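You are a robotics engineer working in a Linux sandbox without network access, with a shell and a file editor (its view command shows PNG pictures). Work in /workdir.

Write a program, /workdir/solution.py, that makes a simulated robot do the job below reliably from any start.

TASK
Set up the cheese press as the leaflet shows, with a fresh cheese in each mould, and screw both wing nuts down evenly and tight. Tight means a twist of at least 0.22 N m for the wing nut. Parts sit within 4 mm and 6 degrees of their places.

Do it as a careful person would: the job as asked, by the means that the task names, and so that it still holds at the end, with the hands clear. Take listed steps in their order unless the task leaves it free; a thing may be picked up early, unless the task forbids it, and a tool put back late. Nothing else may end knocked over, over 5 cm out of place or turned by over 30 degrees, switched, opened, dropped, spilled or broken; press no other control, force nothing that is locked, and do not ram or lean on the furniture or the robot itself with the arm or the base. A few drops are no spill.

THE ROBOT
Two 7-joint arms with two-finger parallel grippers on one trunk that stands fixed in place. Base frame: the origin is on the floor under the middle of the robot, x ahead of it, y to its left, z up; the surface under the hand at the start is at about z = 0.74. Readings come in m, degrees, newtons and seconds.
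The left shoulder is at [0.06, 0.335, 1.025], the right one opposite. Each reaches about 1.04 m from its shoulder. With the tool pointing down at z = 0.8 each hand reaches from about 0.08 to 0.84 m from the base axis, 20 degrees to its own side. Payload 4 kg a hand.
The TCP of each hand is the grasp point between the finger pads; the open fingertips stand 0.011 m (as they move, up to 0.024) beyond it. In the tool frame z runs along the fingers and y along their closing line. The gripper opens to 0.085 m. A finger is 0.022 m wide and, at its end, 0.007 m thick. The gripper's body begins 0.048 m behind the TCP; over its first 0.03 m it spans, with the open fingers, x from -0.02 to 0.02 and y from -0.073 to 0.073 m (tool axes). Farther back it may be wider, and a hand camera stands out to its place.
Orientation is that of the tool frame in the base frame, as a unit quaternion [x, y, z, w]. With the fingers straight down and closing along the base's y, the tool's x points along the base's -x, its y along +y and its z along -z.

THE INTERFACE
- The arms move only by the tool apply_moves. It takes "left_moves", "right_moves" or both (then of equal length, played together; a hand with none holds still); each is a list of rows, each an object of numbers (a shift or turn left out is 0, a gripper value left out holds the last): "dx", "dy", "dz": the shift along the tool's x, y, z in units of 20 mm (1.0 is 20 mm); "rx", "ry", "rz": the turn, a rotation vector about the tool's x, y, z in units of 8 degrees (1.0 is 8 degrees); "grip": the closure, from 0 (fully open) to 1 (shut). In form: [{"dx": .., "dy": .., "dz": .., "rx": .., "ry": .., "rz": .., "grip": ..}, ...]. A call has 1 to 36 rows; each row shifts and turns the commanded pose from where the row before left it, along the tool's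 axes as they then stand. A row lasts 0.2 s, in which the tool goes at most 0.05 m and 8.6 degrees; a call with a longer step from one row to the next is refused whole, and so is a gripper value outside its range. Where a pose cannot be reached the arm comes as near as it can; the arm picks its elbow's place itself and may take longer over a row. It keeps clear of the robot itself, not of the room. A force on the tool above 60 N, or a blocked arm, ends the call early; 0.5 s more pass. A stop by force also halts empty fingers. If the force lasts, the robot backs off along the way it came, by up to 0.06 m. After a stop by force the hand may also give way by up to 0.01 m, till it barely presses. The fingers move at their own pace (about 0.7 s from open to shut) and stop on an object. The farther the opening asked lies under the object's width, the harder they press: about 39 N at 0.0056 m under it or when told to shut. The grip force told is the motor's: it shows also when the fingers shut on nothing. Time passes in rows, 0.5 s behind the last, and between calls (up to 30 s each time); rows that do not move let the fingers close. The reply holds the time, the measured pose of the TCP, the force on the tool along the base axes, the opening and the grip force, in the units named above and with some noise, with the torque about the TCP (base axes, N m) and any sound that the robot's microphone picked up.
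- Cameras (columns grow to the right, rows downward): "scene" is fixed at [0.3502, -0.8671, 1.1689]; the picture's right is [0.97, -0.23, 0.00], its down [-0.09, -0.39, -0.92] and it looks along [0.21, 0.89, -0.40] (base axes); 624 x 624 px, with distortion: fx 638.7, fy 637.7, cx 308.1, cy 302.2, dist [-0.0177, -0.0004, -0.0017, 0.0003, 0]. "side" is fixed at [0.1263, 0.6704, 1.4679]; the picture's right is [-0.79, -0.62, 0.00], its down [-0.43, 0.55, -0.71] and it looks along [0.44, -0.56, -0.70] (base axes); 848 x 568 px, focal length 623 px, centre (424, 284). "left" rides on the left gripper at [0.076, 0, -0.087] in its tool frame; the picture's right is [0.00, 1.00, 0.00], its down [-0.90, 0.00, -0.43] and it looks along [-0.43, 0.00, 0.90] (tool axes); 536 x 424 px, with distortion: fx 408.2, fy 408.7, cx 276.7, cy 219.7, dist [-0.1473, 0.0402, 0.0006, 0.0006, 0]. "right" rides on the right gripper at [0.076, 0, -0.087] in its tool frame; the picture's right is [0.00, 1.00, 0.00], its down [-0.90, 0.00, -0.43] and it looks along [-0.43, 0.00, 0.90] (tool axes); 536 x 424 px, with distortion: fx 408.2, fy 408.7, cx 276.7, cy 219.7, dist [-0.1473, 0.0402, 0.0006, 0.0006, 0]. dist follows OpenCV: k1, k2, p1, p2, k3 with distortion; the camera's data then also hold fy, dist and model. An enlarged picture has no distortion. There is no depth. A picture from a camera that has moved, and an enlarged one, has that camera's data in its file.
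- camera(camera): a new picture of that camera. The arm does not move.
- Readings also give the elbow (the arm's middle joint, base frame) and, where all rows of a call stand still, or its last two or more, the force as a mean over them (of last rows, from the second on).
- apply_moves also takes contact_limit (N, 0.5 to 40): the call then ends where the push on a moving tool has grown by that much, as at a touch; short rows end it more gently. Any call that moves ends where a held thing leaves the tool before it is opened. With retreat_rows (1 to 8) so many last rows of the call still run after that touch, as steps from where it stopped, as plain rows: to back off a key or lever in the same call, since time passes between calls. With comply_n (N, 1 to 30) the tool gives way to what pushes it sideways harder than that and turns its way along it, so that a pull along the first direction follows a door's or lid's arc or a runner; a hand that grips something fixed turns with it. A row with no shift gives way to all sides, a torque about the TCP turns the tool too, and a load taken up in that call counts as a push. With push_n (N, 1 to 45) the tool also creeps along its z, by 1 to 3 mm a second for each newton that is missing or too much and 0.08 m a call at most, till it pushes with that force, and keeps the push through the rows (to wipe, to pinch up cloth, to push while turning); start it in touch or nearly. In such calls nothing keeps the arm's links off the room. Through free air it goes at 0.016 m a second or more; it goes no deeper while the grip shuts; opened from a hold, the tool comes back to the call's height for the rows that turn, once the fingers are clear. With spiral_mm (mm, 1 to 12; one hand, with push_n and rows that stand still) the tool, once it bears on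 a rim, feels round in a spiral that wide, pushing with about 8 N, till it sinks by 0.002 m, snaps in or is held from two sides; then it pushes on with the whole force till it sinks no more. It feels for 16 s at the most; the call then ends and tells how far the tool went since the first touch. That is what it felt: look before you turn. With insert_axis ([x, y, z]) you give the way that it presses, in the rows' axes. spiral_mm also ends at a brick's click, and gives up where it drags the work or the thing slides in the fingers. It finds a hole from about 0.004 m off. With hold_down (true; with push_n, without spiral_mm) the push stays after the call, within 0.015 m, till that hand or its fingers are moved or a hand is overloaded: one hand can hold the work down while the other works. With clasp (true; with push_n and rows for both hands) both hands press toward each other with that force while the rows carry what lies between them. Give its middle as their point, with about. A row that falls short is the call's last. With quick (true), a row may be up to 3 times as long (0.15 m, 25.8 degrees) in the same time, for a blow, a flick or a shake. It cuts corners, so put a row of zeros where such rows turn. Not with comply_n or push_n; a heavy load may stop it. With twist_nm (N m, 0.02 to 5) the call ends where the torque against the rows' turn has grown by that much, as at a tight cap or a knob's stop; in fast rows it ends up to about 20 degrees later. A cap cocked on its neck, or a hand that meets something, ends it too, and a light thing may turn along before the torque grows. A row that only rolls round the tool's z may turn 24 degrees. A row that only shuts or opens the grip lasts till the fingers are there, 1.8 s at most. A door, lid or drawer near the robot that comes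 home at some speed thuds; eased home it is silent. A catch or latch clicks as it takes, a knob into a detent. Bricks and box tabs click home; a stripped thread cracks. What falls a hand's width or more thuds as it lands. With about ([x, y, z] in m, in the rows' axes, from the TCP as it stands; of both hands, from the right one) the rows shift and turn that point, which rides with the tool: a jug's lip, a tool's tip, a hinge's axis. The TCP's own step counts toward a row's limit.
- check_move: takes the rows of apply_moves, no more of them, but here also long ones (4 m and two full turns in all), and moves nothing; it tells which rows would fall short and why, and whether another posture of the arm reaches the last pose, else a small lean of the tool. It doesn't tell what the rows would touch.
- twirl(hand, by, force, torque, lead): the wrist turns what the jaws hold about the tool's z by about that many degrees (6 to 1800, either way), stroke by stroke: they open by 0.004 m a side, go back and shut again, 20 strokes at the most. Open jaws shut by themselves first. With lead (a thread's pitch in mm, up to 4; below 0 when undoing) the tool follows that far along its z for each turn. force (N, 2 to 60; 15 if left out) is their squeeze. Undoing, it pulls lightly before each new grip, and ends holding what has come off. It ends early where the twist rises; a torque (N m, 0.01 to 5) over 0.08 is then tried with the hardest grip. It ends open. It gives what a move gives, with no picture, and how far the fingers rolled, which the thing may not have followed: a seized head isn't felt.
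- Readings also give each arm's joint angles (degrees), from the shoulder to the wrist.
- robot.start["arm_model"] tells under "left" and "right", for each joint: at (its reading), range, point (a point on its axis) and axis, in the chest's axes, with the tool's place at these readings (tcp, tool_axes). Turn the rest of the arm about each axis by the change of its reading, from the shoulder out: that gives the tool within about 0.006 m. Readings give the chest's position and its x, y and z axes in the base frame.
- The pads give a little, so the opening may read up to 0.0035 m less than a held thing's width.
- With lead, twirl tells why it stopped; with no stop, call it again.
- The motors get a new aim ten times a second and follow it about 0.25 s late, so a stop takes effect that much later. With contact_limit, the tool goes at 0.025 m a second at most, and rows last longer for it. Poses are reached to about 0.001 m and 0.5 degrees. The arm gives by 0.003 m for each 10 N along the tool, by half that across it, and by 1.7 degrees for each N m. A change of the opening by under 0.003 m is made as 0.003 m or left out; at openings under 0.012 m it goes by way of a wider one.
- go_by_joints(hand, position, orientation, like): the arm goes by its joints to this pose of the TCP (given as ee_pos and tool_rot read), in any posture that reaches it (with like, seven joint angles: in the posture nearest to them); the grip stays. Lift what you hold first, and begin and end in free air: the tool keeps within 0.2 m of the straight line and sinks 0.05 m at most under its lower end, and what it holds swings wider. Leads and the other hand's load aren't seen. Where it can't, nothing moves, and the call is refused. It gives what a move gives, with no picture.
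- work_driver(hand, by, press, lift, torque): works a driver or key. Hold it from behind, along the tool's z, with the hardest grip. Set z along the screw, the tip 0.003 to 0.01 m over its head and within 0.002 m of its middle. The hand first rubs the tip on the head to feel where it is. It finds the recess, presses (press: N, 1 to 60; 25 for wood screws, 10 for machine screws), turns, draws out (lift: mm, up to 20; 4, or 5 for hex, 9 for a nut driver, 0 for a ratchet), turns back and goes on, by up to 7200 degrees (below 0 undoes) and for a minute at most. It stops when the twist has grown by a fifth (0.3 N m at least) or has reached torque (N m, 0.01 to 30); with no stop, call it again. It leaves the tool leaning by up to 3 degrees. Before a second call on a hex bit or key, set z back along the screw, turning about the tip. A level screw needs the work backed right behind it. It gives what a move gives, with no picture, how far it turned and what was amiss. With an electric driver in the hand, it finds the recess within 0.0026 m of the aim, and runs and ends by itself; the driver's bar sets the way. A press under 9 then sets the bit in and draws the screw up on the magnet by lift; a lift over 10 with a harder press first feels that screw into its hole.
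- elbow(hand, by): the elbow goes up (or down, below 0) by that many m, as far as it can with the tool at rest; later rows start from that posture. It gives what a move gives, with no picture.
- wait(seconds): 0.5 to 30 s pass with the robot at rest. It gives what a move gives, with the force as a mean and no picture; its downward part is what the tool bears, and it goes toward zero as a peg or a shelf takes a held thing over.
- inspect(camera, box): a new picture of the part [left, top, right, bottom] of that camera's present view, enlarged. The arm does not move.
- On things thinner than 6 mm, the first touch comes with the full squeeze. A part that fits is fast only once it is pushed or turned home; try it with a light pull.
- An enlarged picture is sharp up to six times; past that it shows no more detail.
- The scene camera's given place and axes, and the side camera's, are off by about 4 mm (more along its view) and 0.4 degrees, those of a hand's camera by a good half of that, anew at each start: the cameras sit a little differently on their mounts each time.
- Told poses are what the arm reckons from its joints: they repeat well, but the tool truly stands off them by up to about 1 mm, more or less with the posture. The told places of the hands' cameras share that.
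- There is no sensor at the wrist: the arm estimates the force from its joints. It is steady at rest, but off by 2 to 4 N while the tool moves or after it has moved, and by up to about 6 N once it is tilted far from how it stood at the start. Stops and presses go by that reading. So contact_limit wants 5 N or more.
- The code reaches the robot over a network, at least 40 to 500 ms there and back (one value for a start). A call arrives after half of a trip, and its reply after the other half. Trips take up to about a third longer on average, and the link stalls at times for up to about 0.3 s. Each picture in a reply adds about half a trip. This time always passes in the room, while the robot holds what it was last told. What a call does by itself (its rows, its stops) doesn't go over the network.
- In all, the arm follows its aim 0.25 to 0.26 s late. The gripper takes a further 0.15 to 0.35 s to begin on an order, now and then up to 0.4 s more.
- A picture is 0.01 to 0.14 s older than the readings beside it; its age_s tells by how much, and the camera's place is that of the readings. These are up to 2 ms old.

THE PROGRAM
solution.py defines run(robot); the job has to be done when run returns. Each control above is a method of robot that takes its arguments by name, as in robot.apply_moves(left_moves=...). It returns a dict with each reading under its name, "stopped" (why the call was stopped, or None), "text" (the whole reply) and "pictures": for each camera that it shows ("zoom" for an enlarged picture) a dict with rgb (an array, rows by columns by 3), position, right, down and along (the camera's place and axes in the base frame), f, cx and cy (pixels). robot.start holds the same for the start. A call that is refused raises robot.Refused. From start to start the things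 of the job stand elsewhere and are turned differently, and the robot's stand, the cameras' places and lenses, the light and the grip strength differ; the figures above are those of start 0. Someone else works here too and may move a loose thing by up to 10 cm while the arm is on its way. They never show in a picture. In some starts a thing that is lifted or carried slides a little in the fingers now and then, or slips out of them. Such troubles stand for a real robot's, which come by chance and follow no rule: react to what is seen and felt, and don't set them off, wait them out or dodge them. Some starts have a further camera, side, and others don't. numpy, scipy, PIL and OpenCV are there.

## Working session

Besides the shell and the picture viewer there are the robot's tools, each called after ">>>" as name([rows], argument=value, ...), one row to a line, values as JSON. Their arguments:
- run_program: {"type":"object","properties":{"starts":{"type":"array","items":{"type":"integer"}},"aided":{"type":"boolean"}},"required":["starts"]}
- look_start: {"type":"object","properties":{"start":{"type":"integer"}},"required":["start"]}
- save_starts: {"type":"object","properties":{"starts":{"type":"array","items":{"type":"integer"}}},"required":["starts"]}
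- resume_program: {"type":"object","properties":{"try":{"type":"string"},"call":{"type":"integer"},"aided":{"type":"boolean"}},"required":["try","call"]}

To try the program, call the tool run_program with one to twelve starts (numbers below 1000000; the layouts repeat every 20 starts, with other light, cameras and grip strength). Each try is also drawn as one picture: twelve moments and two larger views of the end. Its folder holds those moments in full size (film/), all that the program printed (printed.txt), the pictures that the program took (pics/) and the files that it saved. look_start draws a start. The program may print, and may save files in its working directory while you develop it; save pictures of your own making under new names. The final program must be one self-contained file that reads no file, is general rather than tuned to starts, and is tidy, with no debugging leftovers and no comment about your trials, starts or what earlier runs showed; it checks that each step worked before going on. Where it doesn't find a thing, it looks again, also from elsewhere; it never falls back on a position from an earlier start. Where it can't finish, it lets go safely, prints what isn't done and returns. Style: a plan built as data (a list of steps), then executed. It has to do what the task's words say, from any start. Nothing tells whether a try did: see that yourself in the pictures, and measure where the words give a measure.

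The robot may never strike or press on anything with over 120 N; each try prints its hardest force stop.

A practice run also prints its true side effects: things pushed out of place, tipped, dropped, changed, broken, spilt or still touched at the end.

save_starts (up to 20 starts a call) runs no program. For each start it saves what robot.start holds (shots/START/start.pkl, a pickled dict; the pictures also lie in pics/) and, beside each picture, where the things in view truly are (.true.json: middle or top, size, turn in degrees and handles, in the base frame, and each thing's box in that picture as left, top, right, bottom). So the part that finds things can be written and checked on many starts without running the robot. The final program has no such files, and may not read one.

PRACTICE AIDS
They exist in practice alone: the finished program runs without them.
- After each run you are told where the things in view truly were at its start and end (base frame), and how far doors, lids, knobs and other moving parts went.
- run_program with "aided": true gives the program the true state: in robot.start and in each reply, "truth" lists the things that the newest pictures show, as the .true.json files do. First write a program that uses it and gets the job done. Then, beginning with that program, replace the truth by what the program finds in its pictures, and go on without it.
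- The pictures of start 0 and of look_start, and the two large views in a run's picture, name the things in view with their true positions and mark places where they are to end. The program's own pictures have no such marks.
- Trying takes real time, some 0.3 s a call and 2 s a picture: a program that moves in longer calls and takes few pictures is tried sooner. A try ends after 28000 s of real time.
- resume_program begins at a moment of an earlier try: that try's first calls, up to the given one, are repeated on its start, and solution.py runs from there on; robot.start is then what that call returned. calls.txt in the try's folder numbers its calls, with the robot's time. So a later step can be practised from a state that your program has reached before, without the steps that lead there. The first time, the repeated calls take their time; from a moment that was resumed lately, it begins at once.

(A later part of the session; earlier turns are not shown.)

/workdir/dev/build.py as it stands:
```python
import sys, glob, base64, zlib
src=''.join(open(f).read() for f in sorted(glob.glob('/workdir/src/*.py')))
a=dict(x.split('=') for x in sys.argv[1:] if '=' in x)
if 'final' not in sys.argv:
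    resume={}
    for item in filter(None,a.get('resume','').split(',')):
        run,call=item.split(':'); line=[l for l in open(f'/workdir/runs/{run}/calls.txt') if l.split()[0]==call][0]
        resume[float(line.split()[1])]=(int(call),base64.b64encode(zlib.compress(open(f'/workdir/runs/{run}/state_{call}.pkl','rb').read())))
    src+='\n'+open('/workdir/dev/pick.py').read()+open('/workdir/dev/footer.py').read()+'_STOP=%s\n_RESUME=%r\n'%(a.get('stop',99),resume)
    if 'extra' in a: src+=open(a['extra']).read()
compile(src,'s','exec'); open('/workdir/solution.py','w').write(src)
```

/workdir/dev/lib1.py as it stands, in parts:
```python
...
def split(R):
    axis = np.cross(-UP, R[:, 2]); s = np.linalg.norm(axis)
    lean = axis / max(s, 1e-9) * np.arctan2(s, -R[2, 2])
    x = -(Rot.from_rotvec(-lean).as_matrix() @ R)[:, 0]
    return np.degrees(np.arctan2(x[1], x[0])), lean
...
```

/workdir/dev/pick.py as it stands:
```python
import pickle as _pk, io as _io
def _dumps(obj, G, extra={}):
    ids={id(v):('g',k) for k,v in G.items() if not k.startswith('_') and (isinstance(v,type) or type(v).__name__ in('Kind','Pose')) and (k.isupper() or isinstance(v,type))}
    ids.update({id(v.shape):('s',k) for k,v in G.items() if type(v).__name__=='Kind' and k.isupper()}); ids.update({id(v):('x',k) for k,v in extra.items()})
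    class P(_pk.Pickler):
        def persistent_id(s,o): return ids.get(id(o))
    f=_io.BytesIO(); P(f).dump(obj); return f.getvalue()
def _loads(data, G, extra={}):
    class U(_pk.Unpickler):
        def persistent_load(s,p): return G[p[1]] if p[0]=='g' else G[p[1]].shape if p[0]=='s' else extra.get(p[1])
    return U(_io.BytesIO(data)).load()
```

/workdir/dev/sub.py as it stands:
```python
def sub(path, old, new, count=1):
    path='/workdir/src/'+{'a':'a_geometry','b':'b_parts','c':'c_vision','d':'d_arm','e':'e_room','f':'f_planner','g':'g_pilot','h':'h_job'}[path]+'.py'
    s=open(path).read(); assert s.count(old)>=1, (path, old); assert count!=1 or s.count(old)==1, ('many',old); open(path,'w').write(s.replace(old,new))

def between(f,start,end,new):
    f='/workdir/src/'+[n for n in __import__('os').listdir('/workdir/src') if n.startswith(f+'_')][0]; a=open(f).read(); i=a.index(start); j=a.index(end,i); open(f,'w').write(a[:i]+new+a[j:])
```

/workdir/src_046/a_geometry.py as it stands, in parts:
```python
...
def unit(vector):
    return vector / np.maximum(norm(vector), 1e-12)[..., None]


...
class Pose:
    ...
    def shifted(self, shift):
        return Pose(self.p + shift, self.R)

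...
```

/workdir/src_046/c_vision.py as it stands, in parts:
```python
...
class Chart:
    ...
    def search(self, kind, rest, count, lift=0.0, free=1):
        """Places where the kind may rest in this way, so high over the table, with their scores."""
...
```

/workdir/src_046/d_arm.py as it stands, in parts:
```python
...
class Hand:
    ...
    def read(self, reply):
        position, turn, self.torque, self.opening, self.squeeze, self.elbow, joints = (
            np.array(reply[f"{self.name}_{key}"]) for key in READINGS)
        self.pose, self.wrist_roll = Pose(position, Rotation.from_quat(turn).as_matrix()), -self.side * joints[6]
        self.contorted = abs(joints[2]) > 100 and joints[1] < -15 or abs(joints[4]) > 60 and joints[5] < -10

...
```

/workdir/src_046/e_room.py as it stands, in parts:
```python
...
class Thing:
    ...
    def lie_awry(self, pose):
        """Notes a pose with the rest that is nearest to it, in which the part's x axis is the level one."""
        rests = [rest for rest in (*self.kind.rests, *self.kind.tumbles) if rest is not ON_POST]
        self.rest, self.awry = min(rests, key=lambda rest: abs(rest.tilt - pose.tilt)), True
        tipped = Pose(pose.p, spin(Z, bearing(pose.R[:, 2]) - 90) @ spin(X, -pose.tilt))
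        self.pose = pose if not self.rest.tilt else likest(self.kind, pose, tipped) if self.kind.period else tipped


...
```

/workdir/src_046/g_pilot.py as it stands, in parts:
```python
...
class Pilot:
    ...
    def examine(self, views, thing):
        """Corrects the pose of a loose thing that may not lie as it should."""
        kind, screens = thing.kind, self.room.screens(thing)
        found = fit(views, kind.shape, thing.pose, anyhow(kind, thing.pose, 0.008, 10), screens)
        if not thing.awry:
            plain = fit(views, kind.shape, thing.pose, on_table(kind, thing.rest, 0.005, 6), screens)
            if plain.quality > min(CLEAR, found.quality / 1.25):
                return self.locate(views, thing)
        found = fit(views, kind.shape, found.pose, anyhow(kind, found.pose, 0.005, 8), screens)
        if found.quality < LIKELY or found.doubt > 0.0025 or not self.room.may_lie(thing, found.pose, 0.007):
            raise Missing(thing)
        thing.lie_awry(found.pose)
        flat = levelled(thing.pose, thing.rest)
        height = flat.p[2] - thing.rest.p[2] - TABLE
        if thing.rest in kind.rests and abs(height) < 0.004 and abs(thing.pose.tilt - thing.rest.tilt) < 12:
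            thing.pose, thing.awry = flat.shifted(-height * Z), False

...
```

```bash
cd /workdir; for s in 3 0 8 12; do echo == $s; grep -E 'examine|pick washer|grasp|DROP|TROUBLE' runs/048_start$s/log.txt | cut -c1-210 | tail -42; done
```

```text
== 3
28 55s  pick washer right cost 0.1 (570 -231 776) yaw -165 lean 0 -> (617 -53 909) yaw -149 lean 0 fine
37 117s    grasp True 0.0269 [('(580 -184 759)', 0), ('(568 -233 759)', 1)]
40 122s DROP 1 (-15 -24 24)
41 123s TROUBLE Slipped the washer slipped out of the fingers
53 154s    #17 examine washer q 0.58 seen 1.15 doubt 0.75 dist 176 moved (-0.2 -0.1 0.7) (0.9 6.3 0.2) err(0.9 0.2 -3.2) tilt 23.0/25
53 154s    #17 examine washer q 0.55 seen 1.72 doubt 0.52 dist 176 moved (-0.0 0.5 1.9) (-1.7 -1.2 0.6) err(0.9 0.8 -1.3) tilt 21.5/25
53 154s  pick washer right cost 12.7 (606 -229 768) yaw 172 lean 21 -> (680 -300 770) yaw 180 lean 0 table
55 162s    #18 examine washer q 0.79 seen 0.89 doubt 1.36 dist 172 moved (2.0 -0.2 2.4) (2.0 3.4 -0.6) err(3.0 0.5 1.0) tilt 25.1/25
55 162s    #18 examine washer q 0.79 seen 0.90 doubt 1.26 dist 169 moved (0.1 0.0 0.1) (0.5 0.2 -0.2) err(3.1 0.5 1.1) tilt 25.4/25
58 170s    grasp False 0.0 [('(580 -184 759)', 0), ('(597 -229 748)', 25)]
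59 172s TROUBLE Missing the washer is not where it was
69 198s    #23 examine washer q 0.56 seen 1.16 doubt 0.76 dist 177 moved (-0.2 -0.1 0.8) (1.4 7.0 0.1) err(0.9 0.2 -3.1) tilt 23.7/25
69 198s    #23 examine washer q 0.52 seen 1.80 doubt 0.54 dist 176 moved (-0.0 0.4 1.7) (-2.0 -0.4 0.8) err(0.9 0.7 -1.4) tilt 23.0/25
69 198s  pick washer right cost 13.7 (607 -230 768) yaw 171 lean 23 -> (680 -300 770) yaw 180 lean 0 table
71 208s    #24 examine washer q 0.78 seen 0.89 doubt 1.38 dist 171 moved (2.1 -0.2 2.0) (1.7 1.8 -0.6) err(3.0 0.4 0.6) tilt 25.1/25
71 208s    #24 examine washer q 0.78 seen 0.90 doubt 1.26 dist 168 moved (0.2 0.0 0.2) (0.4 -0.2 -0.2) err(3.2 0.4 0.7) tilt 25.0/25
74 216s    grasp False 0.0 [('(579 -184 759)', 0), ('(597 -228 747)', 25)]
75 218s TROUBLE Missing the washer is not where it was
85 245s    #29 examine washer q 0.57 seen 1.14 doubt 0.74 dist 176 moved (-0.3 -0.2 0.7) (1.1 6.6 0.2) err(0.9 -0.2 -2.2) tilt 23.4/25
85 245s    #29 examine washer q 0.54 seen 1.80 doubt 0.52 dist 176 moved (-0.0 0.4 1.6) (-2.2 -0.8 0.8) err(0.8 0.3 -0.5) tilt 22.1/25
85 245s  pick washer right cost 0.1 (583 -182 776) yaw -120 lean 0 -> (617 -53 909) yaw -149 lean 0 fine
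90 258s    grasp True 0.0269 [('(580 -184 759)', 0), ('(597 -228 747)', 25)]
93 264s DROP 2 (36 -8 45)
94 266s TROUBLE Slipped the washer slipped out of the fingers
106 298s    #35 examine washer q 0.56 seen 1.77 doubt 0.52 dist 173 moved (-0.2 0.2 -0.6) (-6.6 -2.5 2.4) err(0.9 0.1 -0.5) tilt 21.8/26
106 298s    #35 examine washer q 0.56 seen 1.80 doubt 0.51 dist 174 moved (-0.0 -0.0 -0.0) (-0.7 -0.3 0.2) err(0.9 0.1 -0.6) tilt 21.4/26
106 298s  pick washer right cost 12.9 (618 -179 768) yaw 171 lean 21 -> (680 -300 770) yaw 180 lean 0 table
108 307s    #36 examine washer q 0.79 seen 0.89 doubt 1.34 dist 171 moved (1.9 -0.4 2.0) (1.7 3.9 -0.4) err(2.9 -0.4 1.4) tilt 25.5/26
108 307s    #36 examine washer q 0.79 seen 0.88 doubt 1.27 dist 168 moved (-0.1 0.0 -0.1) (0.4 0.6 -0.1) err(2.8 -0.3 1.2) tilt 26.2/26
111 316s    grasp False 0.0 [('(610 -181 747)', 24), ('(597 -228 747)', 23)]
112 318s TROUBLE Missing the washer is not where it was
122 345s    #41 examine washer q 0.60 seen 1.32 doubt 0.66 dist 176 moved (-0.2 -0.1 0.6) (1.4 5.8 0.1) err(1.7 -0.1 -2.2) tilt 21.4/21
122 345s    #41 examine washer q 0.55 seen 1.80 doubt 0.54 dist 175 moved (-0.2 0.2 1.1) (-2.4 -0.0 0.9) err(1.5 0.2 -1.2) tilt 20.9/21
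== 0
42 113s TROUBLE Slipped the washer slipped out of the fingers
54 139s    #17 examine washer q 0.59 seen 1.53 doubt 0.41 dist 179 moved (0.0 -0.1 -0.1) (-0.6 0.0 -0.3) err(0.3 -0.6 0.1) tilt 25.8/24
54 139s    #17 examine washer q 0.57 seen 1.83 doubt 0.38 dist 179 moved (-0.1 0.0 -0.1) (-0.2 0.2 -0.1) err(0.2 -0.5 -0.1) tilt 25.6/24
54 139s  pick washer right cost 11.8 (573 -283 767) yaw 180 lean 11 -> (530 -200 770) yaw -165 lean 15 table
56 148s    #18 examine washer q 0.73 seen 0.91 doubt 1.68 dist 188 moved (0.4 -0.3 2.0) (0.3 2.1 0.2) err(0.7 -0.8 2.0) tilt 23.5/24
56 148s    #18 examine washer q 0.73 seen 0.91 doubt 1.54 dist 186 moved (0.1 -0.0 0.2) (0.0 -0.0 0.0) err(0.7 -0.8 2.1) tilt 23.6/24
59 154s    grasp True 0.0281 [('(609 -223 759)', 0), ('(582 -283 747)', 22)]
65 165s  pick washer right cost 0.4 (529 -201 765) yaw -120 lean 0 -> (611 -84 915) yaw -149 lean 0 fine
70 176s    grasp True 0.0281 [('(609 -223 759)', 0), ('(529 -202 742)', 0)]
73 182s DROP 2 (-33 -12 45)
74 183s TROUBLE Slipped the washer slipped out of the fingers
86 212s    #25 examine washer q 0.55 seen 1.77 doubt 0.53 dist 178 moved (-0.0 -0.0 -0.0) (0.4 -0.5 -0.2) err(-0.7 -1.0 0.4) tilt 27.7/23
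86 212s    #25 examine washer q 0.56 seen 1.80 doubt 0.51 dist 178 moved (0.1 0.0 0.2) (-1.6 1.3 0.8) err(-0.5 -0.9 0.6) tilt 29.1/23
86 212s  pick washer right cost 11.4 (646 -283 767) yaw -174 lean 1 -> (526 -199 767) yaw 165 lean 30 table
88 220s    #26 examine washer q 0.79 seen 0.77 doubt 1.70 dist 187 moved (1.8 -0.5 3.2) (-0.1 0.2 0.1) err(1.3 -1.4 3.7) tilt 29.3/23
88 220s    #26 examine washer q 0.79 seen 0.77 doubt 1.49 dist 184 moved (0.1 -0.0 0.2) (-0.1 0.4 0.1) err(1.4 -1.4 3.9) tilt 29.8/23
91 227s    grasp True 0.0281 [('(609 -223 759)', 0), ('(641 -285 747)', 23)]
97 238s  pick washer right cost 0.4 (529 -199 765) yaw -120 lean 0 -> (611 -84 915) yaw -149 lean 0 fine
102 250s    grasp True 0.0261 [('(609 -223 759)', 0), ('(531 -201 742)', 0)]
105 255s DROP 3 (-25 23 24)
106 256s TROUBLE Slipped the washer slipped out of the fingers
118 283s    #33 examine washer q 0.62 seen 1.50 doubt 0.38 dist 178 moved (0.2 -0.0 0.3) (0.3 -0.9 0.1) err(0.4 -0.6 0.6) tilt 25.8/24
118 283s    #33 examine washer q 0.60 seen 1.74 doubt 0.37 dist 178 moved (-0.2 0.0 -0.2) (-0.2 0.4 -0.1) err(0.3 -0.6 0.4) tilt 25.4/24
118 283s  pick washer right cost 11.7 (574 -277 767) yaw -177 lean 25 -> (530 -200 769) yaw -165 lean 0 table
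120 292s    #34 examine washer q 0.72 seen 0.91 doubt 1.71 dist 195 moved (-0.3 -0.1 2.8) (-1.0 0.9 -0.5) err(0.1 -0.7 3.2) tilt 24.5/24
120 292s    #34 examine washer q 0.72 seen 0.91 doubt 1.55 dist 192 moved (0.0 -0.0 0.3) (-0.1 -0.1 -0.0) err(0.1 -0.7 3.5) tilt 24.7/24
123 299s    grasp False 0.0 [('(611 -224 759)', 0), ('(585 -274 747)', 22)]
124 300s TROUBLE Missing the washer is not where it was
134 324s    #39 examine washer q 0.59 seen 1.22 doubt 0.48 dist 180 moved (0.0 0.0 -0.0) (0.9 0.7 0.3) err(-0.7 -0.4 -0.3) tilt 18.6/20
134 324s    #39 examine washer q 0.57 seen 1.57 doubt 0.41 dist 180 moved (-0.0 0.0 -0.3) (-0.9 2.5 -0.1) err(-0.7 -0.4 -0.6) tilt 16.0/20
134 324s  pick washer right cost 14.1 (578 -272 769) yaw -171 lean 31 -> (530 -200 771) yaw 180 lean 15 table
136 334s    #40 examine washer q 0.77 seen 0.88 doubt 1.73 dist 198 moved (0.7 -0.5 2.7) (-0.8 -4.5 -0.4) err(-0.1 -0.8 2.1) tilt 20.4/20
136 334s    #40 examine washer q 0.76 seen 0.91 doubt 1.53 dist 196 moved (0.1 -0.0 0.4) (-0.1 -0.6 -0.1) err(-0.1 -0.8 2.4) tilt 21.0/20
139 341s    grasp True 0.0261 [('(611 -224 759)', 0), ('(585 -273 747)', 20)]
145 352s  pick washer right cost 0.4 (531 -200 765) yaw -120 lean 0 -> (611 -84 915) yaw -149 lean 0 fine
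150 364s    grasp True 0.0281 [('(611 -224 759)', 0), ('(531 -201 742)', 0)]
153 368s DROP 4 (-20 10 45)
154 370s TROUBLE Slipped the washer slipped out of the fingers
166 397s    #47 examine washer q 0.60 seen 1.32 doubt 0.54 dist 183 moved (-0.1 -0.0 -0.3) (0.5 -1.3 0.0) err(0.3 -0.6 -0.3) tilt 1.4/0
166 397s    #47 examine washer q 0.59 seen 1.32 doubt 0.18 dist 183 moved (0.0 0.0 0.0) (0.0 0.0 0.0) err(0.4 -0.6 0.0) tilt 0.0/0
166 397s  pick washer right cost 0.5 (580 -278 765) yaw -165 lean 0 -> (611 -84 915) yaw -149 lean 0 fine
171 410s    grasp True 0.0273 [('(611 -224 759)', 0), ('(580 -278 742)', 0)]
== 8
37 92s TROUBLE Slipped the washer slipped out of the fingers
49 120s    #17 examine washer q 0.82 seen 1.73 doubt 0.46 dist 173 moved (-0.1 0.0 0.0) (0.1 1.6 0.1) err(-0.6 -0.4 -0.3) tilt 19.4/20
49 120s    #17 examine washer q 0.83 seen 1.75 doubt 0.45 dist 173 moved (-0.0 -0.0 0.0) (-0.0 0.3 0.0) err(-0.6 -0.4 -0.3) tilt 19.6/20
49 120s  pick washer right cost 11.3 (607 -322 766) yaw 168 lean 5 -> (656 -350 768) yaw 180 lean 15 table
51 129s    #18 examine washer q 0.90 seen 0.89 doubt 1.30 dist 180 moved (0.6 -0.0 0.9) (0.7 1.1 -0.2) err(0.1 -0.5 0.6) tilt 20.9/20
51 129s    #18 examine washer q 0.90 seen 0.88 doubt 1.24 dist 179 moved (-0.0 0.0 -0.0) (0.3 0.4 -0.1) err(0.1 -0.5 0.6) tilt 21.3/20
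54 136s    grasp True 0.0276 [('(581 -259 759)', 0), ('(600 -321 747)', 20)]
60 148s  pick washer right cost 0.4 (655 -350 765) yaw 180 lean 0 -> (565 -161 915) yaw -165 lean 0 fine
65 158s    grasp True 0.0272 [('(581 -259 759)', 0), ('(655 -350 742)', 0)]
68 163s DROP 2 (38 15 45)
69 164s TROUBLE Slipped the washer slipped out of the fingers
81 191s    #25 examine washer q 0.84 seen 1.75 doubt 0.45 dist 172 moved (-0.0 -0.0 -0.0) (-0.5 0.1 0.2) err(0.4 -0.0 1.3) tilt 19.8/20
81 191s    #25 examine washer q 0.84 seen 1.77 doubt 0.44 dist 172 moved (-0.0 -0.0 -0.0) (-0.0 0.0 0.0) err(0.4 -0.0 1.3) tilt 19.8/20
81 191s  pick washer right cost 11.3 (606 -330 766) yaw 167 lean 5 -> (656 -350 768) yaw 180 lean 15 table
83 200s    #26 examine washer q 0.91 seen 0.87 doubt 1.37 dist 179 moved (0.1 0.2 0.0) (0.6 1.3 -0.1) err(0.5 0.1 1.3) tilt 21.2/20
83 200s    #26 examine washer q 0.91 seen 0.88 doubt 1.24 dist 179 moved (-0.0 0.0 -0.0) (0.2 0.4 -0.0) err(0.5 0.1 1.2) tilt 21.6/20
86 208s    grasp False 0.0 [('(581 -259 759)', 0), ('(630 -392 742)', 0)]
87 209s TROUBLE Missing the washer is not where it was
97 232s    #31 examine washer q 0.89 seen 1.81 doubt 0.36 dist 177 moved (-0.0 0.0 -0.1) (0.2 0.3 0.0) err(0.1 -0.2 -0.1) tilt 0.4/0
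97 232s    #31 examine washer q 0.89 seen 1.81 doubt 0.10 dist 177 moved (0.0 0.0 0.0) (0.0 0.0 0.0) err(0.1 -0.2 0.0) tilt 0.0/0
97 232s  pick washer right cost 0.4 (630 -392 765) yaw 180 lean 0 -> (565 -161 915) yaw -165 lean 0 fine
102 245s    grasp True 0.0268 [('(581 -259 759)', 0), ('(631 -393 742)', 0)]
105 250s DROP 3 (33 -24 24)
106 252s TROUBLE Slipped the washer slipped out of the fingers
118 279s    #37 examine washer q 0.80 seen 1.70 doubt 0.32 dist 172 moved (-0.0 -0.0 -0.0) (-0.0 0.0 -0.0) err(-0.2 -0.2 0.0) tilt 23.9/24
118 279s    #37 examine washer q 0.78 seen 1.76 doubt 0.32 dist 172 moved (0.0 -0.0 0.0) (-0.0 -0.1 -0.0) err(-0.2 -0.2 0.0) tilt 24.0/24
118 279s  pick washer right cost 11.0 (533 -308 766) yaw 167 lean 24 -> (655 -350 767) yaw 180 lean 0 table
120 288s    #38 examine washer q 0.84 seen 0.91 doubt 1.65 dist 188 moved (-0.3 -0.6 0.1) (-0.1 -0.0 -0.0) err(-0.5 -0.8 0.2) tilt 24.1/24
120 288s    #38 examine washer q 0.84 seen 0.91 doubt 1.49 dist 188 moved (0.0 -0.0 0.0) (-0.0 -0.0 -0.0) err(-0.5 -0.8 0.2) tilt 24.1/24
123 296s    grasp True 0.0272 [('(582 -260 759)', 0), ('(539 -309 747)', 21)]
129 308s  pick washer right cost 0.4 (655 -350 765) yaw -180 lean 0 -> (565 -161 915) yaw -165 lean 0 fine
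134 317s    grasp True 0.0268 [('(582 -260 759)', 0), ('(654 -350 742)', 0)]
137 323s DROP 4 (21 -11 45)
138 324s TROUBLE Slipped the washer slipped out of the fingers
150 352s    #45 examine washer q 0.74 seen 1.82 doubt 0.29 dist 164 moved (0.0 -0.0 0.0) (-0.0 0.1 -0.0) err(-0.3 -0.3 0.3) tilt 35.1/36
150 352s    #45 examine washer q 0.74 seen 1.82 doubt 0.29 dist 164 moved (0.0 0.0 0.0) (0.0 -0.0 0.0) err(-0.3 -0.3 0.3) tilt 35.1/36
150 352s  pick washer right cost 11.2 (572 -290 776) yaw 83 lean 20 -> (660 -350 766) yaw 180 lean 15 table
152 365s    #46 examine washer q 0.86 seen 0.92 doubt 1.53 dist 177 moved (-0.2 -0.0 1.2) (-0.9 0.2 -0.1) err(-0.4 -0.3 1.5) tilt 36.1/36
152 365s    #46 examine washer q 0.86 seen 0.92 doubt 1.41 dist 176 moved (-0.0 -0.0 0.1) (-0.1 0.0 -0.0) err(-0.4 -0.3 1.6) tilt 36.1/36
155 372s    grasp True 0.026 [('(582 -260 759)', 0), ('(572 -296 757)', 36)]
161 385s  pick washer right cost 0.4 (655 -350 765) yaw 180 lean 0 -> (565 -161 915) yaw -165 lean 0 fine
166 395s    grasp True 0.026 [('(582 -260 759)', 0), ('(656 -352 742)', 0)]
== 12
28 45s  pick washer right cost 0.1 (583 -324 776) yaw -165 lean 0 -> (622 -144 909) yaw -165 lean 0 fine
33 86s    grasp True 0.0273 [('(598 -277 759)', 0), ('(582 -325 759)', 0)]
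36 90s DROP 1 (20 -23 24)
37 92s TROUBLE Slipped the washer slipped out of the fingers
49 119s    #17 examine washer q 0.83 seen 1.82 doubt 0.31 dist 175 moved (-0.0 -0.0 -0.0) (-0.0 0.1 -0.0) err(0.4 -0.1 -0.4) tilt 23.2/24
49 119s    #17 examine washer q 0.84 seen 1.68 doubt 0.31 dist 175 moved (0.0 -0.0 0.1) (0.0 0.0 0.0) err(0.5 -0.1 -0.4) tilt 23.2/24
49 119s  pick washer right cost 11.3 (549 -307 765) yaw 160 lean 8 -> (679 -349 768) yaw 135 lean 15 table
51 130s    #18 examine washer q 0.85 seen 0.92 doubt 1.60 dist 183 moved (0.3 -0.0 1.2) (-0.1 -0.8 0.1) err(0.8 -0.2 0.9) tilt 23.9/24
51 130s    #18 examine washer q 0.85 seen 0.91 doubt 1.49 dist 182 moved (0.1 -0.0 0.2) (-0.0 -0.1 0.0) err(0.9 -0.2 1.0) tilt 24.0/24
54 138s    grasp True 0.0259 [('(598 -277 759)', 0), ('(558 -311 748)', 27)]
60 149s  pick washer right cost 0.4 (679 -350 765) yaw -180 lean 0 -> (622 -144 915) yaw -165 lean 0 fine
65 159s    grasp True 0.0259 [('(598 -277 759)', 0), ('(680 -352 742)', 0)]
68 164s DROP 2 (29 9 45)
69 165s TROUBLE Slipped the washer slipped out of the fingers
81 192s    #25 examine washer q 0.90 seen 1.81 doubt 0.35 dist 179 moved (-0.3 -0.0 -0.8) (-0.1 0.7 0.0) 
81 192s    #25 examine washer q 0.81 seen 1.81 doubt 0.11 dist 179 moved (-0.0 0.0 0.0) (0.0 0.0 0.0) 
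81 192s  pick washer right cost 0.4 (623 -330 765) yaw 165 lean 0 -> (622 -144 915) yaw -165 lean 0 fine
86 205s    grasp True 0.0257 [('(598 -277 759)', 0), ('(622 -331 742)', 180)]
89 210s DROP 3 (17 -26 24)
90 211s TROUBLE Slipped the washer slipped out of the fingers
102 238s    #31 examine washer q 0.84 seen 1.82 doubt 0.31 dist 175 moved (-0.0 0.0 -0.0) (0.0 0.0 -0.0) err(0.7 0.5 -1.5) tilt 25.5/154
102 238s    #31 examine washer q 0.85 seen 1.67 doubt 0.30 dist 175 moved (0.0 -0.0 0.0) (0.0 0.0 0.0) err(0.7 0.5 -1.4) tilt 25.5/154
102 238s  pick washer right cost 11.8 (550 -305 766) yaw 160 lean 25 -> (680 -350 769) yaw 180 lean 0 table
104 249s    #32 examine washer q 0.83 seen 0.91 doubt 1.63 dist 191 moved (0.2 0.2 1.4) (0.1 -0.5 0.1) err(0.9 0.6 -0.1) tilt 25.9/154
104 249s    #32 examine washer q 0.83 seen 0.91 doubt 1.51 dist 190 moved (0.0 -0.0 0.1) (-0.0 -0.1 -0.0) err(0.9 0.6 0.0) tilt 26.0/154
107 257s    grasp True 0.0259 [('(599 -277 759)', 0), ('(558 -308 747)', 154)]
113 268s  pick washer right cost 0.4 (680 -350 765) yaw -180 lean 0 -> (622 -144 915) yaw -165 lean 0 fine
118 277s    grasp True 0.0259 [('(599 -277 759)', 0), ('(680 -350 742)', 180)]
121 282s DROP 4 (36 11 45)
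122 284s TROUBLE Slipped the washer slipped out of the fingers
134 309s    #39 examine washer q 0.89 seen 1.82 doubt 0.35 dist 180 moved (-0.1 0.0 -0.4) (0.1 0.1 0.0) 
134 309s    #39 examine washer q 0.86 seen 1.81 doubt 0.11 dist 180 moved (-0.0 0.0 0.0) (0.0 0.0 0.0) 
134 309s  pick washer right cost 0.5 (581 -369 765) yaw 105 lean 0 -> (622 -144 915) yaw -165 lean 0 fine
139 326s    grasp True 0.0273 [('(599 -277 759)', 0), ('(581 -368 742)', 180)]
```

```bash
cd /workdir; cat dev/fits.py; cat src/c_vision.py | sed -n 1,215p
```

```text
exec(open('/workdir/dev/load.py').read()); exec(open('/workdir/dev/pick.py').read())
from PIL import Image
def fits(run):
    f=open(f'/workdir/runs/{run}/fits.pkl','rb'); out=[]
    files=[x for x in sorted(glob.glob(f'/workdir/runs/{run}/pics/*.png'),key=lambda x:int(x.split('/')[-1].split('_')[0])) if '/000_' not in x]
    metas=[json.load(open(x[:-4]+'.json')) for x in files]
    while True:
        try: d=_loads(pickle.load(f),globals())
        except EOFError: break
        d['n']=d['pic'][0]; d['run']=run; d['file']=next((x for x,j in zip(files,metas) if list(j['position'])==list(d['pic'][2]['position']) and j['age_s']==d['pic'][2]['age_s'] and list(j['along'])==list(d['pic'][2]['along'])),None)
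        k=[k for k in list(KIND.values())+[ROD_END] if k.shape is d['shape']]; d['kind']=k[0] if k else None; out.append(d)
    return out
def viewof(d):
    pic=dict(d['pic'][2],rgb=np.array(Image.open(d['file']).convert('RGB')))
    return View(pic,d['camera'],d['vscreens'])
def crop(d,items,half=60,k=6,at=None,both=True):
    v=viewof(d); c=v.project(d['fit'].pose(d['shape'].bounds.mean(0)) if at is None else at).astype(int).clip(half,v.size-half)
    raw=np.array(Image.open(d['file']).convert('RGB'))[:,:,::-1]; raw=cv2.resize(raw,None,fx=k,fy=k,interpolation=cv2.INTER_CUBIC)
    im=draw(v,items,k,raw.copy()); s=np.s_[(c[1]-half)*k:(c[1]+half)*k,(c[0]-half)*k:(c[0]+half)*k]
    return [raw[s],im[s]] if both else [im[s]]


# -------------------------------------------------------------------------------------- vision

Fit = namedtuple("Fit", "pose quality seen doubt")


def freedom(shifts=(), turns=(), lever=(0, 0, 0)):
    """The ways a pose may be off, each at its full range: shifts, and turns about a point lever behind it."""
    rows = [(*shift, 0, 0, 0) for shift in shifts] + [(*np.cross(np.radians(turn), lever), *turn) for turn in turns]
    return np.array(rows, float)


def displaced(pose, twist):
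    return pose.turned(twist[3:]).shifted(twist[:3])


def motions(free, levers):
    return free[:, None, :3] + np.cross(np.radians(free[:, None, 3:]), levers)


def doubt_of(shape, pose, free, firmness):
    """How far the shape's edges may be off, in the mean."""
    moves = motions(free, shape.edges[:, :3] @ pose.R.T)
    metric = np.einsum("inc,jnc->ij", moves, moves) / moves.shape[1]
    return np.sqrt(np.trace(np.linalg.solve(firmness + 3 * np.eye(len(free)), metric)))


def sample(image, pixels):
    shape = pixels.shape[:-1]
    pixels = pixels.astype(np.float32).reshape(shape[0], -1, 2)
    values = cv2.remap(image, pixels, None, cv2.INTER_LINEAR, borderMode=cv2.BORDER_REPLICATE)
    return values.reshape(shape + image.shape[2:])


def edge_field(image, floor):
    """Each pixel's edge as a vector at twice the angle of its normal, near unit length where it is clear."""
    dx, dy = (cv2.Sobel(image, -1, *order) / 8 for order in ((1, 0), (0, 1)))
    xx, yy, xy = (dx * dx).sum(2), (dy * dy).sum(2), (dx * dy).sum(2)
    return np.dstack([xx - yy, 2 * xy]) / (xx + yy + floor ** 2)[..., None]


def doubled(normals):
    return np.c_[normals[:, 0] ** 2 - normals[:, 1] ** 2, 2 * normals[:, 0] * normals[:, 1]]


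def camera_pose(picture):
    u, _, v = np.linalg.svd(np.c_[picture["right"], picture["down"], picture["along"]])
    return Pose(picture["position"], u @ v)


class Sight:
    """What the camera of a picture can see from a pose; screens are the (shape, pose) pairs in its way."""

    def __init__(self, picture, camera, screens=()):
        self.camera, self.screens = camera, list(screens)
        self.focal = np.array([picture["f"], picture.get("fy", picture["f"])])
        self.centre = np.array([picture["cx"], picture["cy"]]) - 0.5
        self.lens = picture.get("dist", np.zeros(5))
        self.size = np.array(picture["rgb"].shape[1::-1])

    def project(self, points):
        local = self.camera.local(points)
        flat = (local[..., :2] / np.maximum(local[..., 2:], 0.01)).clip(-1.3, 1.3)
        x, y = flat[..., 0], flat[..., 1]
        square = x * x + y * y
        k1, k2, p1, p2, k3 = self.lens
        bent = flat * (1 + square * (k1 + square * (k2 + square * k3)))[..., None]
        bent += np.stack([2 * p1 * x * y + p2 * (square + 2 * x * x), p1 * (square + 2 * y * y) + 2 * p2 * x * y], -1)
        return bent * self.focal + self.centre

    def framed(self, pixels, margin=4):
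        return ((pixels > margin) & (pixels < self.size - 1 - margin)).all(-1)

    def shows(self, points, screens=()):
        shown = self.framed(self.project(points))
        for shape, pose in [*self.screens, *screens]:
            if not shown.any():
                break
            ends, eye = pose.local(points[shown]), pose.local(self.camera.p)
            if shape.may_hide(ends, eye):
                shown[shown] = shape.depth_inside(ends, eye) < 0.0008
        return shown


class View(Sight):
    """A sight with its picture."""

    def __init__(self, picture, camera, screens=()):
        super().__init__(picture, camera, screens)
        self.rgb = cv2.GaussianBlur(picture["rgb"].astype(np.float32), (0, 0), 0.8)
        self.image = np.log(self.rgb + 40)
        self.floor = max(0.02, 3 * np.median(norm(cv2.Sobel(self.image, -1, 1, 0) / 8)))
        self.field = edge_field(self.image, 1.5 * self.floor)

    def colours(self):
        """The picture in the terms of a Colour: the many brown pixels give the table's own."""
        logs = np.log(self.rgb + 8)
        colours = np.dstack([logs.mean(2), -np.diff(logs, axis=2)])
        brown = ((colours > (3.9, 0.08, 0.12)) & (colours < (5.4, 0.38, 0.55))).all(2)
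        return colours - (np.median(colours[brown], 0) if brown.any() else 0)


def likeness(colours, colour, gloom):
    """From 0 to 1, how well colours match, allowing for the darker, warmer light in the shade.
    The greater the gloom, the deeper the shade may be."""
    spread = np.sqrt(gloom) * np.array(colour.spread)
    off, shade = (colours - colour.mean) / spread, gloom ** 1.5 * np.array([-0.25, 0.1, 0.12]) / spread
    distance = (off ** 2).sum(-1) - (off @ shade) ** 2 / (1 + shade @ shade)
    return (1 + distance / 6) ** -3.0


class Trace:
    """The visible edges of a posed shape in one view, and how they move in it with the pose."""

    def __init__(self, view, shape, pose, free, screens):
        points, tangents, weights = shape.outline(pose.local(view.camera.p))
        points, tangents = pose(points), tangents @ pose.R.T
        shown = view.shows(points, [(shape, pose), *screens])
        self.view, self.points, self.tangents, self.weights = view, points[shown], tangents[shown], weights[shown]
        self.origin, self.free = pose, free
        self.slack = np.hypot(0.7, 0.00025 * view.focal[0] / max(norm(view.camera.p - pose.p), 0.08))
        self.place(pose)

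    def place(self, pose):
        move = pose @ self.origin.inverse()
        points, project = move(self.points), self.view.project
        self.pixels = project(points)
        self.along = unit(project(points + self.tangents @ move.R.T * 1e-4) - self.pixels)
        self.normals = self.along[:, ::-1] * (1, -1)
        self.flow = (project(points + 0.01 * motions(self.free, points - pose.p)) - self.pixels) / 0.01
        self.slopes = (self.flow * self.normals).sum(2).T

    def firmness(self, shares=1.0):
        return (self.slopes.T * self.weights * shares) @ self.slopes / (3 * self.slack ** 2)

    def vote(self, steps, blur):
        """For each trial step in the free ways, the weight of the edges that land on an edge of the picture."""
        field = cv2.GaussianBlur(self.view.field, (0, 0), blur)
        keep = slice(None, None, len(self.weights) // 250 + 1)
        pixels = self.pixels[keep] + np.tensordot(steps, self.flow[:, keep], 1)
        return (sample(field, pixels) * doubled(self.normals[keep])).sum(2) @ self.weights[keep] * keep.step

    def match(self, window):
        """The distance in pixels from each edge to the nearest clear one in the picture, and how clear that is."""
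        offsets = np.arange(-2 * window - 1, 2 * window + 1.1, 0.5)
        across = self.pixels[:, None] + offsets[:, None] * self.normals[:, None]
        profile = sum(sample(self.view.image, across + t * self.along[:, None]) for t in (-2, -1, 0, 1, 2)) / 5
        step = norm(profile[:, 2:] - profile[:, :-2])
        left, middle, right = step[:, :-2], step[:, 1:-1], step[:, 2:]
        clear = middle ** 2 / (middle ** 2 + self.view.floor ** 2) * ((middle >= left) & (middle > right))
        clear *= np.sqrt(middle / (middle.max(1, keepdims=True) + 1e-9))
        best = (clear * np.exp(-0.5 * (offsets[2:-2] / window) ** 2)).argmax(1)
        at = np.arange(len(best)), best
        fraction = (left[at] - right[at]) / np.minimum(left[at] - 2 * middle[at] + right[at], -1e-9) / 2
        return offsets[2:-2][best] + 0.5 * fraction.clip(-1, 1), clear[at]


def trial_steps(slopes, weights):
    """A grid over the free ways, dense where they move the edges much, and its spacing in pixels."""
    strengths, ways = np.linalg.eigh((slopes.T * weights) @ slopes / weights.sum())
    spans, spacing = np.sqrt(strengths.clip(0)), 1.0
    while np.prod(2 * np.round(spans / spacing) + 1) > 4000:
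        spacing *= 1.2
    counts = np.round(spans / spacing).astype(int)
    axes = [np.arange(-n, n + 1) / max(n, 1) for n in counts]
    return np.stack(np.meshgrid(*axes), -1).reshape(-1, len(axes)) @ ways.T, spacing


def settle(views, shape, guess, free, screens, step, window):
    """Draws the shape's edges onto the pictures' edges, from the guess moved by step."""
    traces = [Trace(view, shape, displaced(guess, step @ free), free, screens) for view in views]
    traces = [trace for trace in traces if len(trace.weights)]
    if not traces:
        return Fit(guess, 0.0, 0.0, np.inf)
    for narrowing in (1.0, 0.7, 0.5, 0.3, 0.0, 0.0, 0.0):
        firmness, pull, hits = 0.0, -3.0 * step, 0.0
        for trace in traces:
            trace.place(displaced(guess, step @ free))
            width = max(trace.slack, narrowing * window)
            gaps, clear = trace.match(width + 0.5)
            shares = clear / (1 + (gaps / width / 1.5) ** 2) ** 2
            firmness += trace.firmness(shares)
            pull += (trace.slopes.T * trace.weights * shares) @ gaps / (3 * trace.slack ** 2)
            hits += (trace.weights * clear) @ np.exp(-0.5 * (gaps / trace.slack) ** 2)
        step = step + np.linalg.solve(firmness + 3 * np.eye(len(free)), pull)
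    seen = sum(trace.weights.sum() for trace in traces)
    return Fit(displaced(guess, step @ free), hits / (seen + 3), seen / shape.edges[:, 6].sum(),
               doubt_of(shape, guess, free, firmness))


def fit(views, shape, guess, free, screens=()):
    """The pose near the guess at which the shape's edges best match the views."""
    traces = [Trace(view, shape, guess, free, screens) for view in views]
    traces = [trace for trace in traces if len(trace.weights) > 5]
    if not traces:
        return Fit(guess, 0.0, 0.0, np.inf)
    steps, spacing = trial_steps(np.vstack([t.slopes for t in traces]), np.hstack([t.weights for t in traces]))
    votes = sum(trace.vote(steps, 0.6 * spacing) for trace in traces)
    views = [trace.view for trace in traces]
    fits = [settle(views, shape, guess, free, screens, 0 * steps[0], 3.0)]
    for _ in range(3):
        step = steps[votes.argmax()]
        fits.append(settle(views, shape, guess, free, screens, step, 1.5 * spacing + 1))
        votes[np.abs((steps - step) @ traces[0].slopes.T).mean(1) < spacing + 1] = -np.inf
    return max(fits, key=lambda found: found.quality)


def on_table(kind, rest, shift, turn):
    """The freedom of a part that rests on something level."""
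    return freedom([shift * X, shift * Y], [turn * Z] if kind.period or rest.tilt else [])


def anyhow(kind, pose, shift, turn):
    """The freedom of a part that lies on anything and at any tilt."""
```

```bash
cd /workdir; python - <<'E'
import glob,re,numpy as np
for f in sorted(glob.glob('runs/0[34]*/log.txt')):
    L=open(f).read().split('\n'); last={}
    for i,l in enumerate(L):
        if ' pick ' in l:
            prev=[x for x in L[max(0,i-6):i] if ' examine ' in x and 'err(' in x]
            nxt=[]
            for x in L[i+1:i+6]:
                if ' examine ' in x and 'err(' in x: nxt.append(x)
                elif ' pick ' in x or 'TROUBLE' in x: break
            if prev and nxt:
                e=lambda x:np.array(re.search(r'err\(([^)]*)\)',x).group(1).split(),float)
                print(f[5:-8],re.search(r'examine (.*?) q',nxt[-1]).group(1),e(prev[-1]),'->',e(nxt[-1]),re.search(r'tilt \S+',nxt[-1]).group(0),re.search(r'doubt \S+',nxt[-1]).group(0))
E
```

```text
032_start24 draining board [-0.2 -0.2 -1.6] -> [ 0.1  0.1 -1.1] tilt 0.7/0 doubt 0.30
032_start24 cheese [1.6 0.7 0.5] -> [ 0.5 -0.2  1. ] tilt 93.7/90 doubt 0.82
032_start25 cheese [ 6.1  1.3 25.2] -> [ 4.7  6.3 11.8] tilt 8.2/0 doubt 0.72
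032_start25 cheese [ 4.7  6.3 11.8] -> [ 1.  -0.3  1.5] tilt 1.2/0 doubt 1.10
032_start25 cheese [ 1.  -0.3  1.5] -> [ 0.9 -0.2  1.4] tilt 0.4/0 doubt 1.87
032_start25 cheese [ 0.9 -0.2  1.4] -> [ 0.5 -0.5  1.1] tilt 0.3/0 doubt 0.99
032_start25 cheese [ 0.5 -0.5  1.1] -> [ 0.  -0.8  0.8] tilt 0.7/0 doubt 1.05
032_start25 cheese [ 0.  -0.8  0.8] -> [-0.3 -1.   0.9] tilt 0.4/0 doubt 1.05
032_start25 cheese [-0.3 -1.   0.9] -> [-1.6  1.7 -0.7] tilt 0.3/0 doubt 1.08
032_start25 cheese [-1.6  1.7 -0.7] -> [-0.  -1.  -1.3] tilt 8.2/0 doubt 3.48
032_start28 follower [ 0.  -0.  -0.1] -> [-1.2 -1.3 -0.2] tilt 135.5/136 doubt 1.03
032_start34 pusher block [-169.9  110.4    4.4] -> [-176.5  100.7    5.8] tilt 97.2/0 doubt 1.33
032_start34 pusher block [-176.5  100.7    5.8] -> [-173.5  100.5   -5.5] tilt 104.2/0 doubt 1.94
032_start34 pusher block [-173.5  100.5   -5.5] -> [-173.2  102.5   -9.2] tilt 103.4/0 doubt 1.79
032_start34 pusher block [-173.2  102.5   -9.2] -> [-173.6   97.    -2.3] tilt 104.1/0 doubt 2.21
032_start34 pusher block [-167.8  111.1  -11.5] -> [-170.3  107.7  -12.1] tilt 25.5/0 doubt 4.23
032_start34 pusher block [-168.3  116.    -4.2] -> [-169.   114.6   -3.4] tilt 26.7/0 doubt 1.23
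032_start34 pusher block [-169.   114.6   -3.4] -> [-167.7  111.7   -8.6] tilt 24.4/0 doubt 1.19
032_start34 pusher block [312.1 259.7 735.5] -> [309.4 256.4 726.4] tilt 21.8/90 doubt 1.19
032_start34 pusher block [309.4 256.4 726.4] -> [308.9 254.8 723.3] tilt 13.7/90 doubt 1.89
032_start36 cheese [ 1.6  0.1 -1.5] -> [ 1.3  0.3 -2.1] tilt 89.9/90 doubt 0.54
032_start36 pusher block [-0.7 -1.2 -2.1] -> [-0.3 -0.3 -2.3] tilt 90.4/90 doubt 1.13
033_start14 wing nut [-1.7 -0.4 -0.2] -> [-2.6 -0.1 -2. ] tilt 94.8/90 doubt 1.19
034_start19 whey pan [-0.3  0.4 -1.3] -> [ 1.1  0.2 -0.7] tilt 0.5/0 doubt 0.50
035_start47 wing nut [-0.5 -2.   0.7] -> [-1.9 -1.2 -0.7] tilt 88.8/90 doubt 1.33
035_start48 wing nut [-0.7 -0.2  0.8] -> [-1.8 -0.1 -1.7] tilt 93.6/90 doubt 1.05
038_start45 wing nut [ 0.5 -0.5 -0.9] -> [ 0.4 -0.3 -1.8] tilt 90.5/90 doubt 1.35
038_start60 wing nut [-0.7  0.1  0.7] -> [-0.7  0.4  0.1] tilt 127.2/120 doubt 1.12
038_start60 wing nut [-0.7 -0.2  1.4] -> [ 0.8 -1.5 -3.1] tilt 94.2/90 doubt 1.09
038_start73 wing nut [ 1.  -0.2 -1.4] -> [ 0.8 -0.3 -1.5] tilt 93.8/90 doubt 1.16
046_start14 mould [-0.8 -2.3 -0.3] -> [1.2 0.7 0.2] tilt 89.8/90 doubt 0.24
048_start0 washer [ 0.2 -0.5 -0.1] -> [ 0.7 -0.8  2.1] tilt 23.6/24 doubt 1.54
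048_start0 washer [-0.5 -0.9  0.6] -> [ 1.4 -1.4  3.9] tilt 29.8/23 doubt 1.49
048_start0 washer [ 0.3 -0.6  0.4] -> [ 0.1 -0.7  3.5] tilt 24.7/24 doubt 1.55
048_start0 washer [-0.7 -0.4 -0.6] -> [-0.1 -0.8  2.4] tilt 21.0/20 doubt 1.53
048_start12 washer [ 0.5 -0.1 -0.4] -> [ 0.9 -0.2  1. ] tilt 24.0/24 doubt 1.49
048_start12 washer [ 0.7  0.5 -1.4] -> [0.9 0.6 0. ] tilt 26.0/154 doubt 1.51
048_start3 washer [ 0.9  0.8 -1.3] -> [3.1 0.5 1.1] tilt 25.4/25 doubt 1.26
048_start3 washer [ 0.9  0.7 -1.4] -> [3.2 0.4 0.7] tilt 25.0/25 doubt 1.26
048_start3 washer [ 0.9  0.1 -0.6] -> [ 2.8 -0.3  1.2] tilt 26.2/26 doubt 1.27
048_start8 washer [-0.6 -0.4 -0.3] -> [ 0.1 -0.5  0.6] tilt 21.3/20 doubt 1.24
048_start8 washer [ 0.4 -0.   1.3] -> [0.5 0.1 1.2] tilt 21.6/20 doubt 1.24
048_start8 washer [-0.2 -0.2  0. ] -> [-0.5 -0.8  0.2] tilt 24.1/24 doubt 1.49
048_start8 washer [-0.3 -0.3  0.3] -> [-0.4 -0.3  1.6] tilt 36.1/36 doubt 1.41
```

```bash
cd /workdir; python - <<'E'
exec(open('dev/sub.py').read())
sub('g','''        """Corrects the pose of a loose thing that may not lie as it should."""
''','''        """Corrects the pose of a loose thing that may not lie as it should.
        One view tells little of a small thing's distance, which then stays as it was."""
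''')
sub('g','''        thing.lie_awry(found.pose)
        flat =''','''        ray = unit(views[0].camera.p - thing.middle) * (thing.awry and len(views) == 1 and found.doubt > 0.001)
        thing.lie_awry(found.pose.shifted(ray * (ray @ (thing.middle - found.pose(kind.shape.middle)))))
        flat =''')
E
python dev/build.py extra=dev/x6.py
```

```text
(no output)
```

>>> run_program(starts=[3,0], aided=true)

```text
start 3: the program ran to its end; ended at 456 s after 173 calls; force stops 0; side effects: none; picture: runs/049_start3/film.png
truly, at the start (base frame, m): cheese press base middle [0.645, 0.058, 0.819], turned -104.0 degrees; whey pan middle [0.466, 0.171, 0.75], turned -89.0 degrees; draining board middle [0.478, -0.038, 0.758], turned -92.0 degrees; cheese mould middle [0.473, 0.335, 0.765], turned 106.0 degrees; fresh cheese middle [0.566, 0.324, 0.762], turned 105.0 degrees; follower middle [0.707, 0.281, 0.755], turned 134.0 degrees; pusher block middle [0.498, -0.275, 0.755], turned 63.0 degrees; washer middle [0.58, -0.184, 0.759], turned -104.0 degrees; cheese mould middle [0.411, 0.478, 0.765], turned -75.0 degrees; fresh cheese middle [0.552, 0.467, 0.762], turned -109.0 degrees; follower middle [0.718, 0.431, 0.755], turned -52.0 degrees; pusher block middle [0.484, -0.176, 0.755], turned -62.0 degrees; washer middle [0.568, -0.233, 0.759], turned -104.0 degrees; crossbar middle [0.528, -0.377, 0.75], turned -9.0 degrees; wing nut middle [0.816, -0.134, 0.749], turned -77.0 degrees; wing nut middle [0.751, -0.188, 0.749], turned -75.0 degrees
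truly, at the end (base frame, m): cheese press base middle [0.645, 0.058, 0.819], turned -104.0 degrees; whey pan middle [0.466, 0.171, 0.75], turned -89.0 degrees; draining board middle [0.478, -0.038, 0.758], turned -92.0 degrees; cheese mould middle [0.473, 0.335, 0.765], turned 106.0 degrees; fresh cheese middle [0.566, 0.324, 0.762], turned 105.0 degrees; follower middle [0.707, 0.281, 0.755], turned 134.0 degrees; pusher block middle [0.498, -0.275, 0.755], turned 63.0 degrees; washer middle [0.588, -0.18, 0.759], turned -104.0 degrees; cheese mould middle [0.411, 0.478, 0.765], turned -75.0 degrees; fresh cheese middle [0.552, 0.467, 0.762], turned -109.0 degrees; follower middle [0.718, 0.431, 0.755], turned -52.0 degrees; pusher block middle [0.484, -0.176, 0.755], turned -62.0 degrees; washer middle [0.405, -0.25, 0.742], turned 171.0 degrees; crossbar middle [0.528, -0.377, 0.75], turned -9.0 degrees; wing nut middle [0.816, -0.134, 0.749], turned -77.0 degrees; wing nut middle [0.751, -0.188, 0.749], turned -75.0 degrees
fit the right washer: the washer slipped out of the fingers
held again with a fine grip after drop 1
fit the right washer: the washer slipped out of the fingers
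held again with a fine grip after drop 2
fit the right washer: the washer slipped out of the fingers
held again with a fine grip after drop 3
fit the right washer: the washer slipped out of the fingers
held again with a fine grip after drop 4

start 0: the program ran to its end; ended at 438 s after 189 calls; force stops 0; side effects: none; picture: runs/049_start0/film.png
truly, at the start (base frame, m): cheese press base middle [0.609, 0.029, 0.819], turned -89.0 degrees; whey pan middle [0.471, 0.118, 0.75], turned -93.0 degrees; draining board middle [0.448, -0.094, 0.758], turned -96.0 degrees; cheese mould middle [0.457, 0.278, 0.765], turned -74.0 degrees; fresh cheese middle [0.504, 0.411, 0.762], turned -9.0 degrees; follower middle [0.749, 0.202, 0.755], turned -89.0 degrees; pusher block middle [0.7, -0.249, 0.755], turned 70.0 degrees; washer middle [0.609, -0.221, 0.759], turned -87.0 degrees; cheese mould middle [0.598, 0.394, 0.765], turned -21.0 degrees; fresh cheese middle [0.583, 0.232, 0.762], turned -120.0 degrees; follower middle [0.429, 0.428, 0.755], turned 78.0 degrees; pusher block middle [0.534, -0.27, 0.755], turned -80.0 degrees; washer middle [0.611, -0.271, 0.759], turned -87.0 degrees; crossbar middle [0.751, -0.016, 0.75], turned 90.0 degrees; wing nut middle [0.715, -0.353, 0.749], turned 65.0 degrees; wing nut middle [0.536, -0.405, 0.749], turned 165.0 degrees
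truly, at the end (base frame, m): cheese press base middle [0.609, 0.029, 0.819], turned -89.0 degrees; whey pan middle [0.471, 0.118, 0.75], turned -93.0 degrees; draining board middle [0.448, -0.094, 0.758], turned -96.0 degrees; cheese mould middle [0.457, 0.278, 0.765], turned -74.0 degrees; fresh cheese middle [0.504, 0.411, 0.762], turned -9.0 degrees; follower middle [0.749, 0.202, 0.755], turned -89.0 degrees; pusher block middle [0.7, -0.249, 0.755], turned 70.0 degrees; washer middle [0.609, -0.22, 0.759], turned -87.0 degrees; cheese mould middle [0.598, 0.394, 0.765], turned -21.0 degrees; fresh cheese middle [0.583, 0.232, 0.762], turned -120.0 degrees; follower middle [0.429, 0.428, 0.755], turned 78.0 degrees; pusher block middle [0.534, -0.27, 0.755], turned -80.0 degrees; washer middle [0.455, -0.25, 0.742], turned -52.0 degrees; crossbar middle [0.751, -0.016, 0.75], turned 90.0 degrees; wing nut middle [0.715, -0.353, 0.749], turned 65.0 degrees; wing nut middle [0.536, -0.405, 0.749], turned 165.0 degrees
fit the right washer: the washer slipped out of the fingers
held again with a fine grip after drop 1
fit the right washer: the washer slipped out of the fingers
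held again with a fine grip after drop 2
fit the right washer: the washer slipped out of the fingers
fit the right washer: the washer slipped out of the fingers
held again with a fine grip after drop 3
fit the right washer: the washer slipped out of the fingers
held again with a fine grip after drop 4
```

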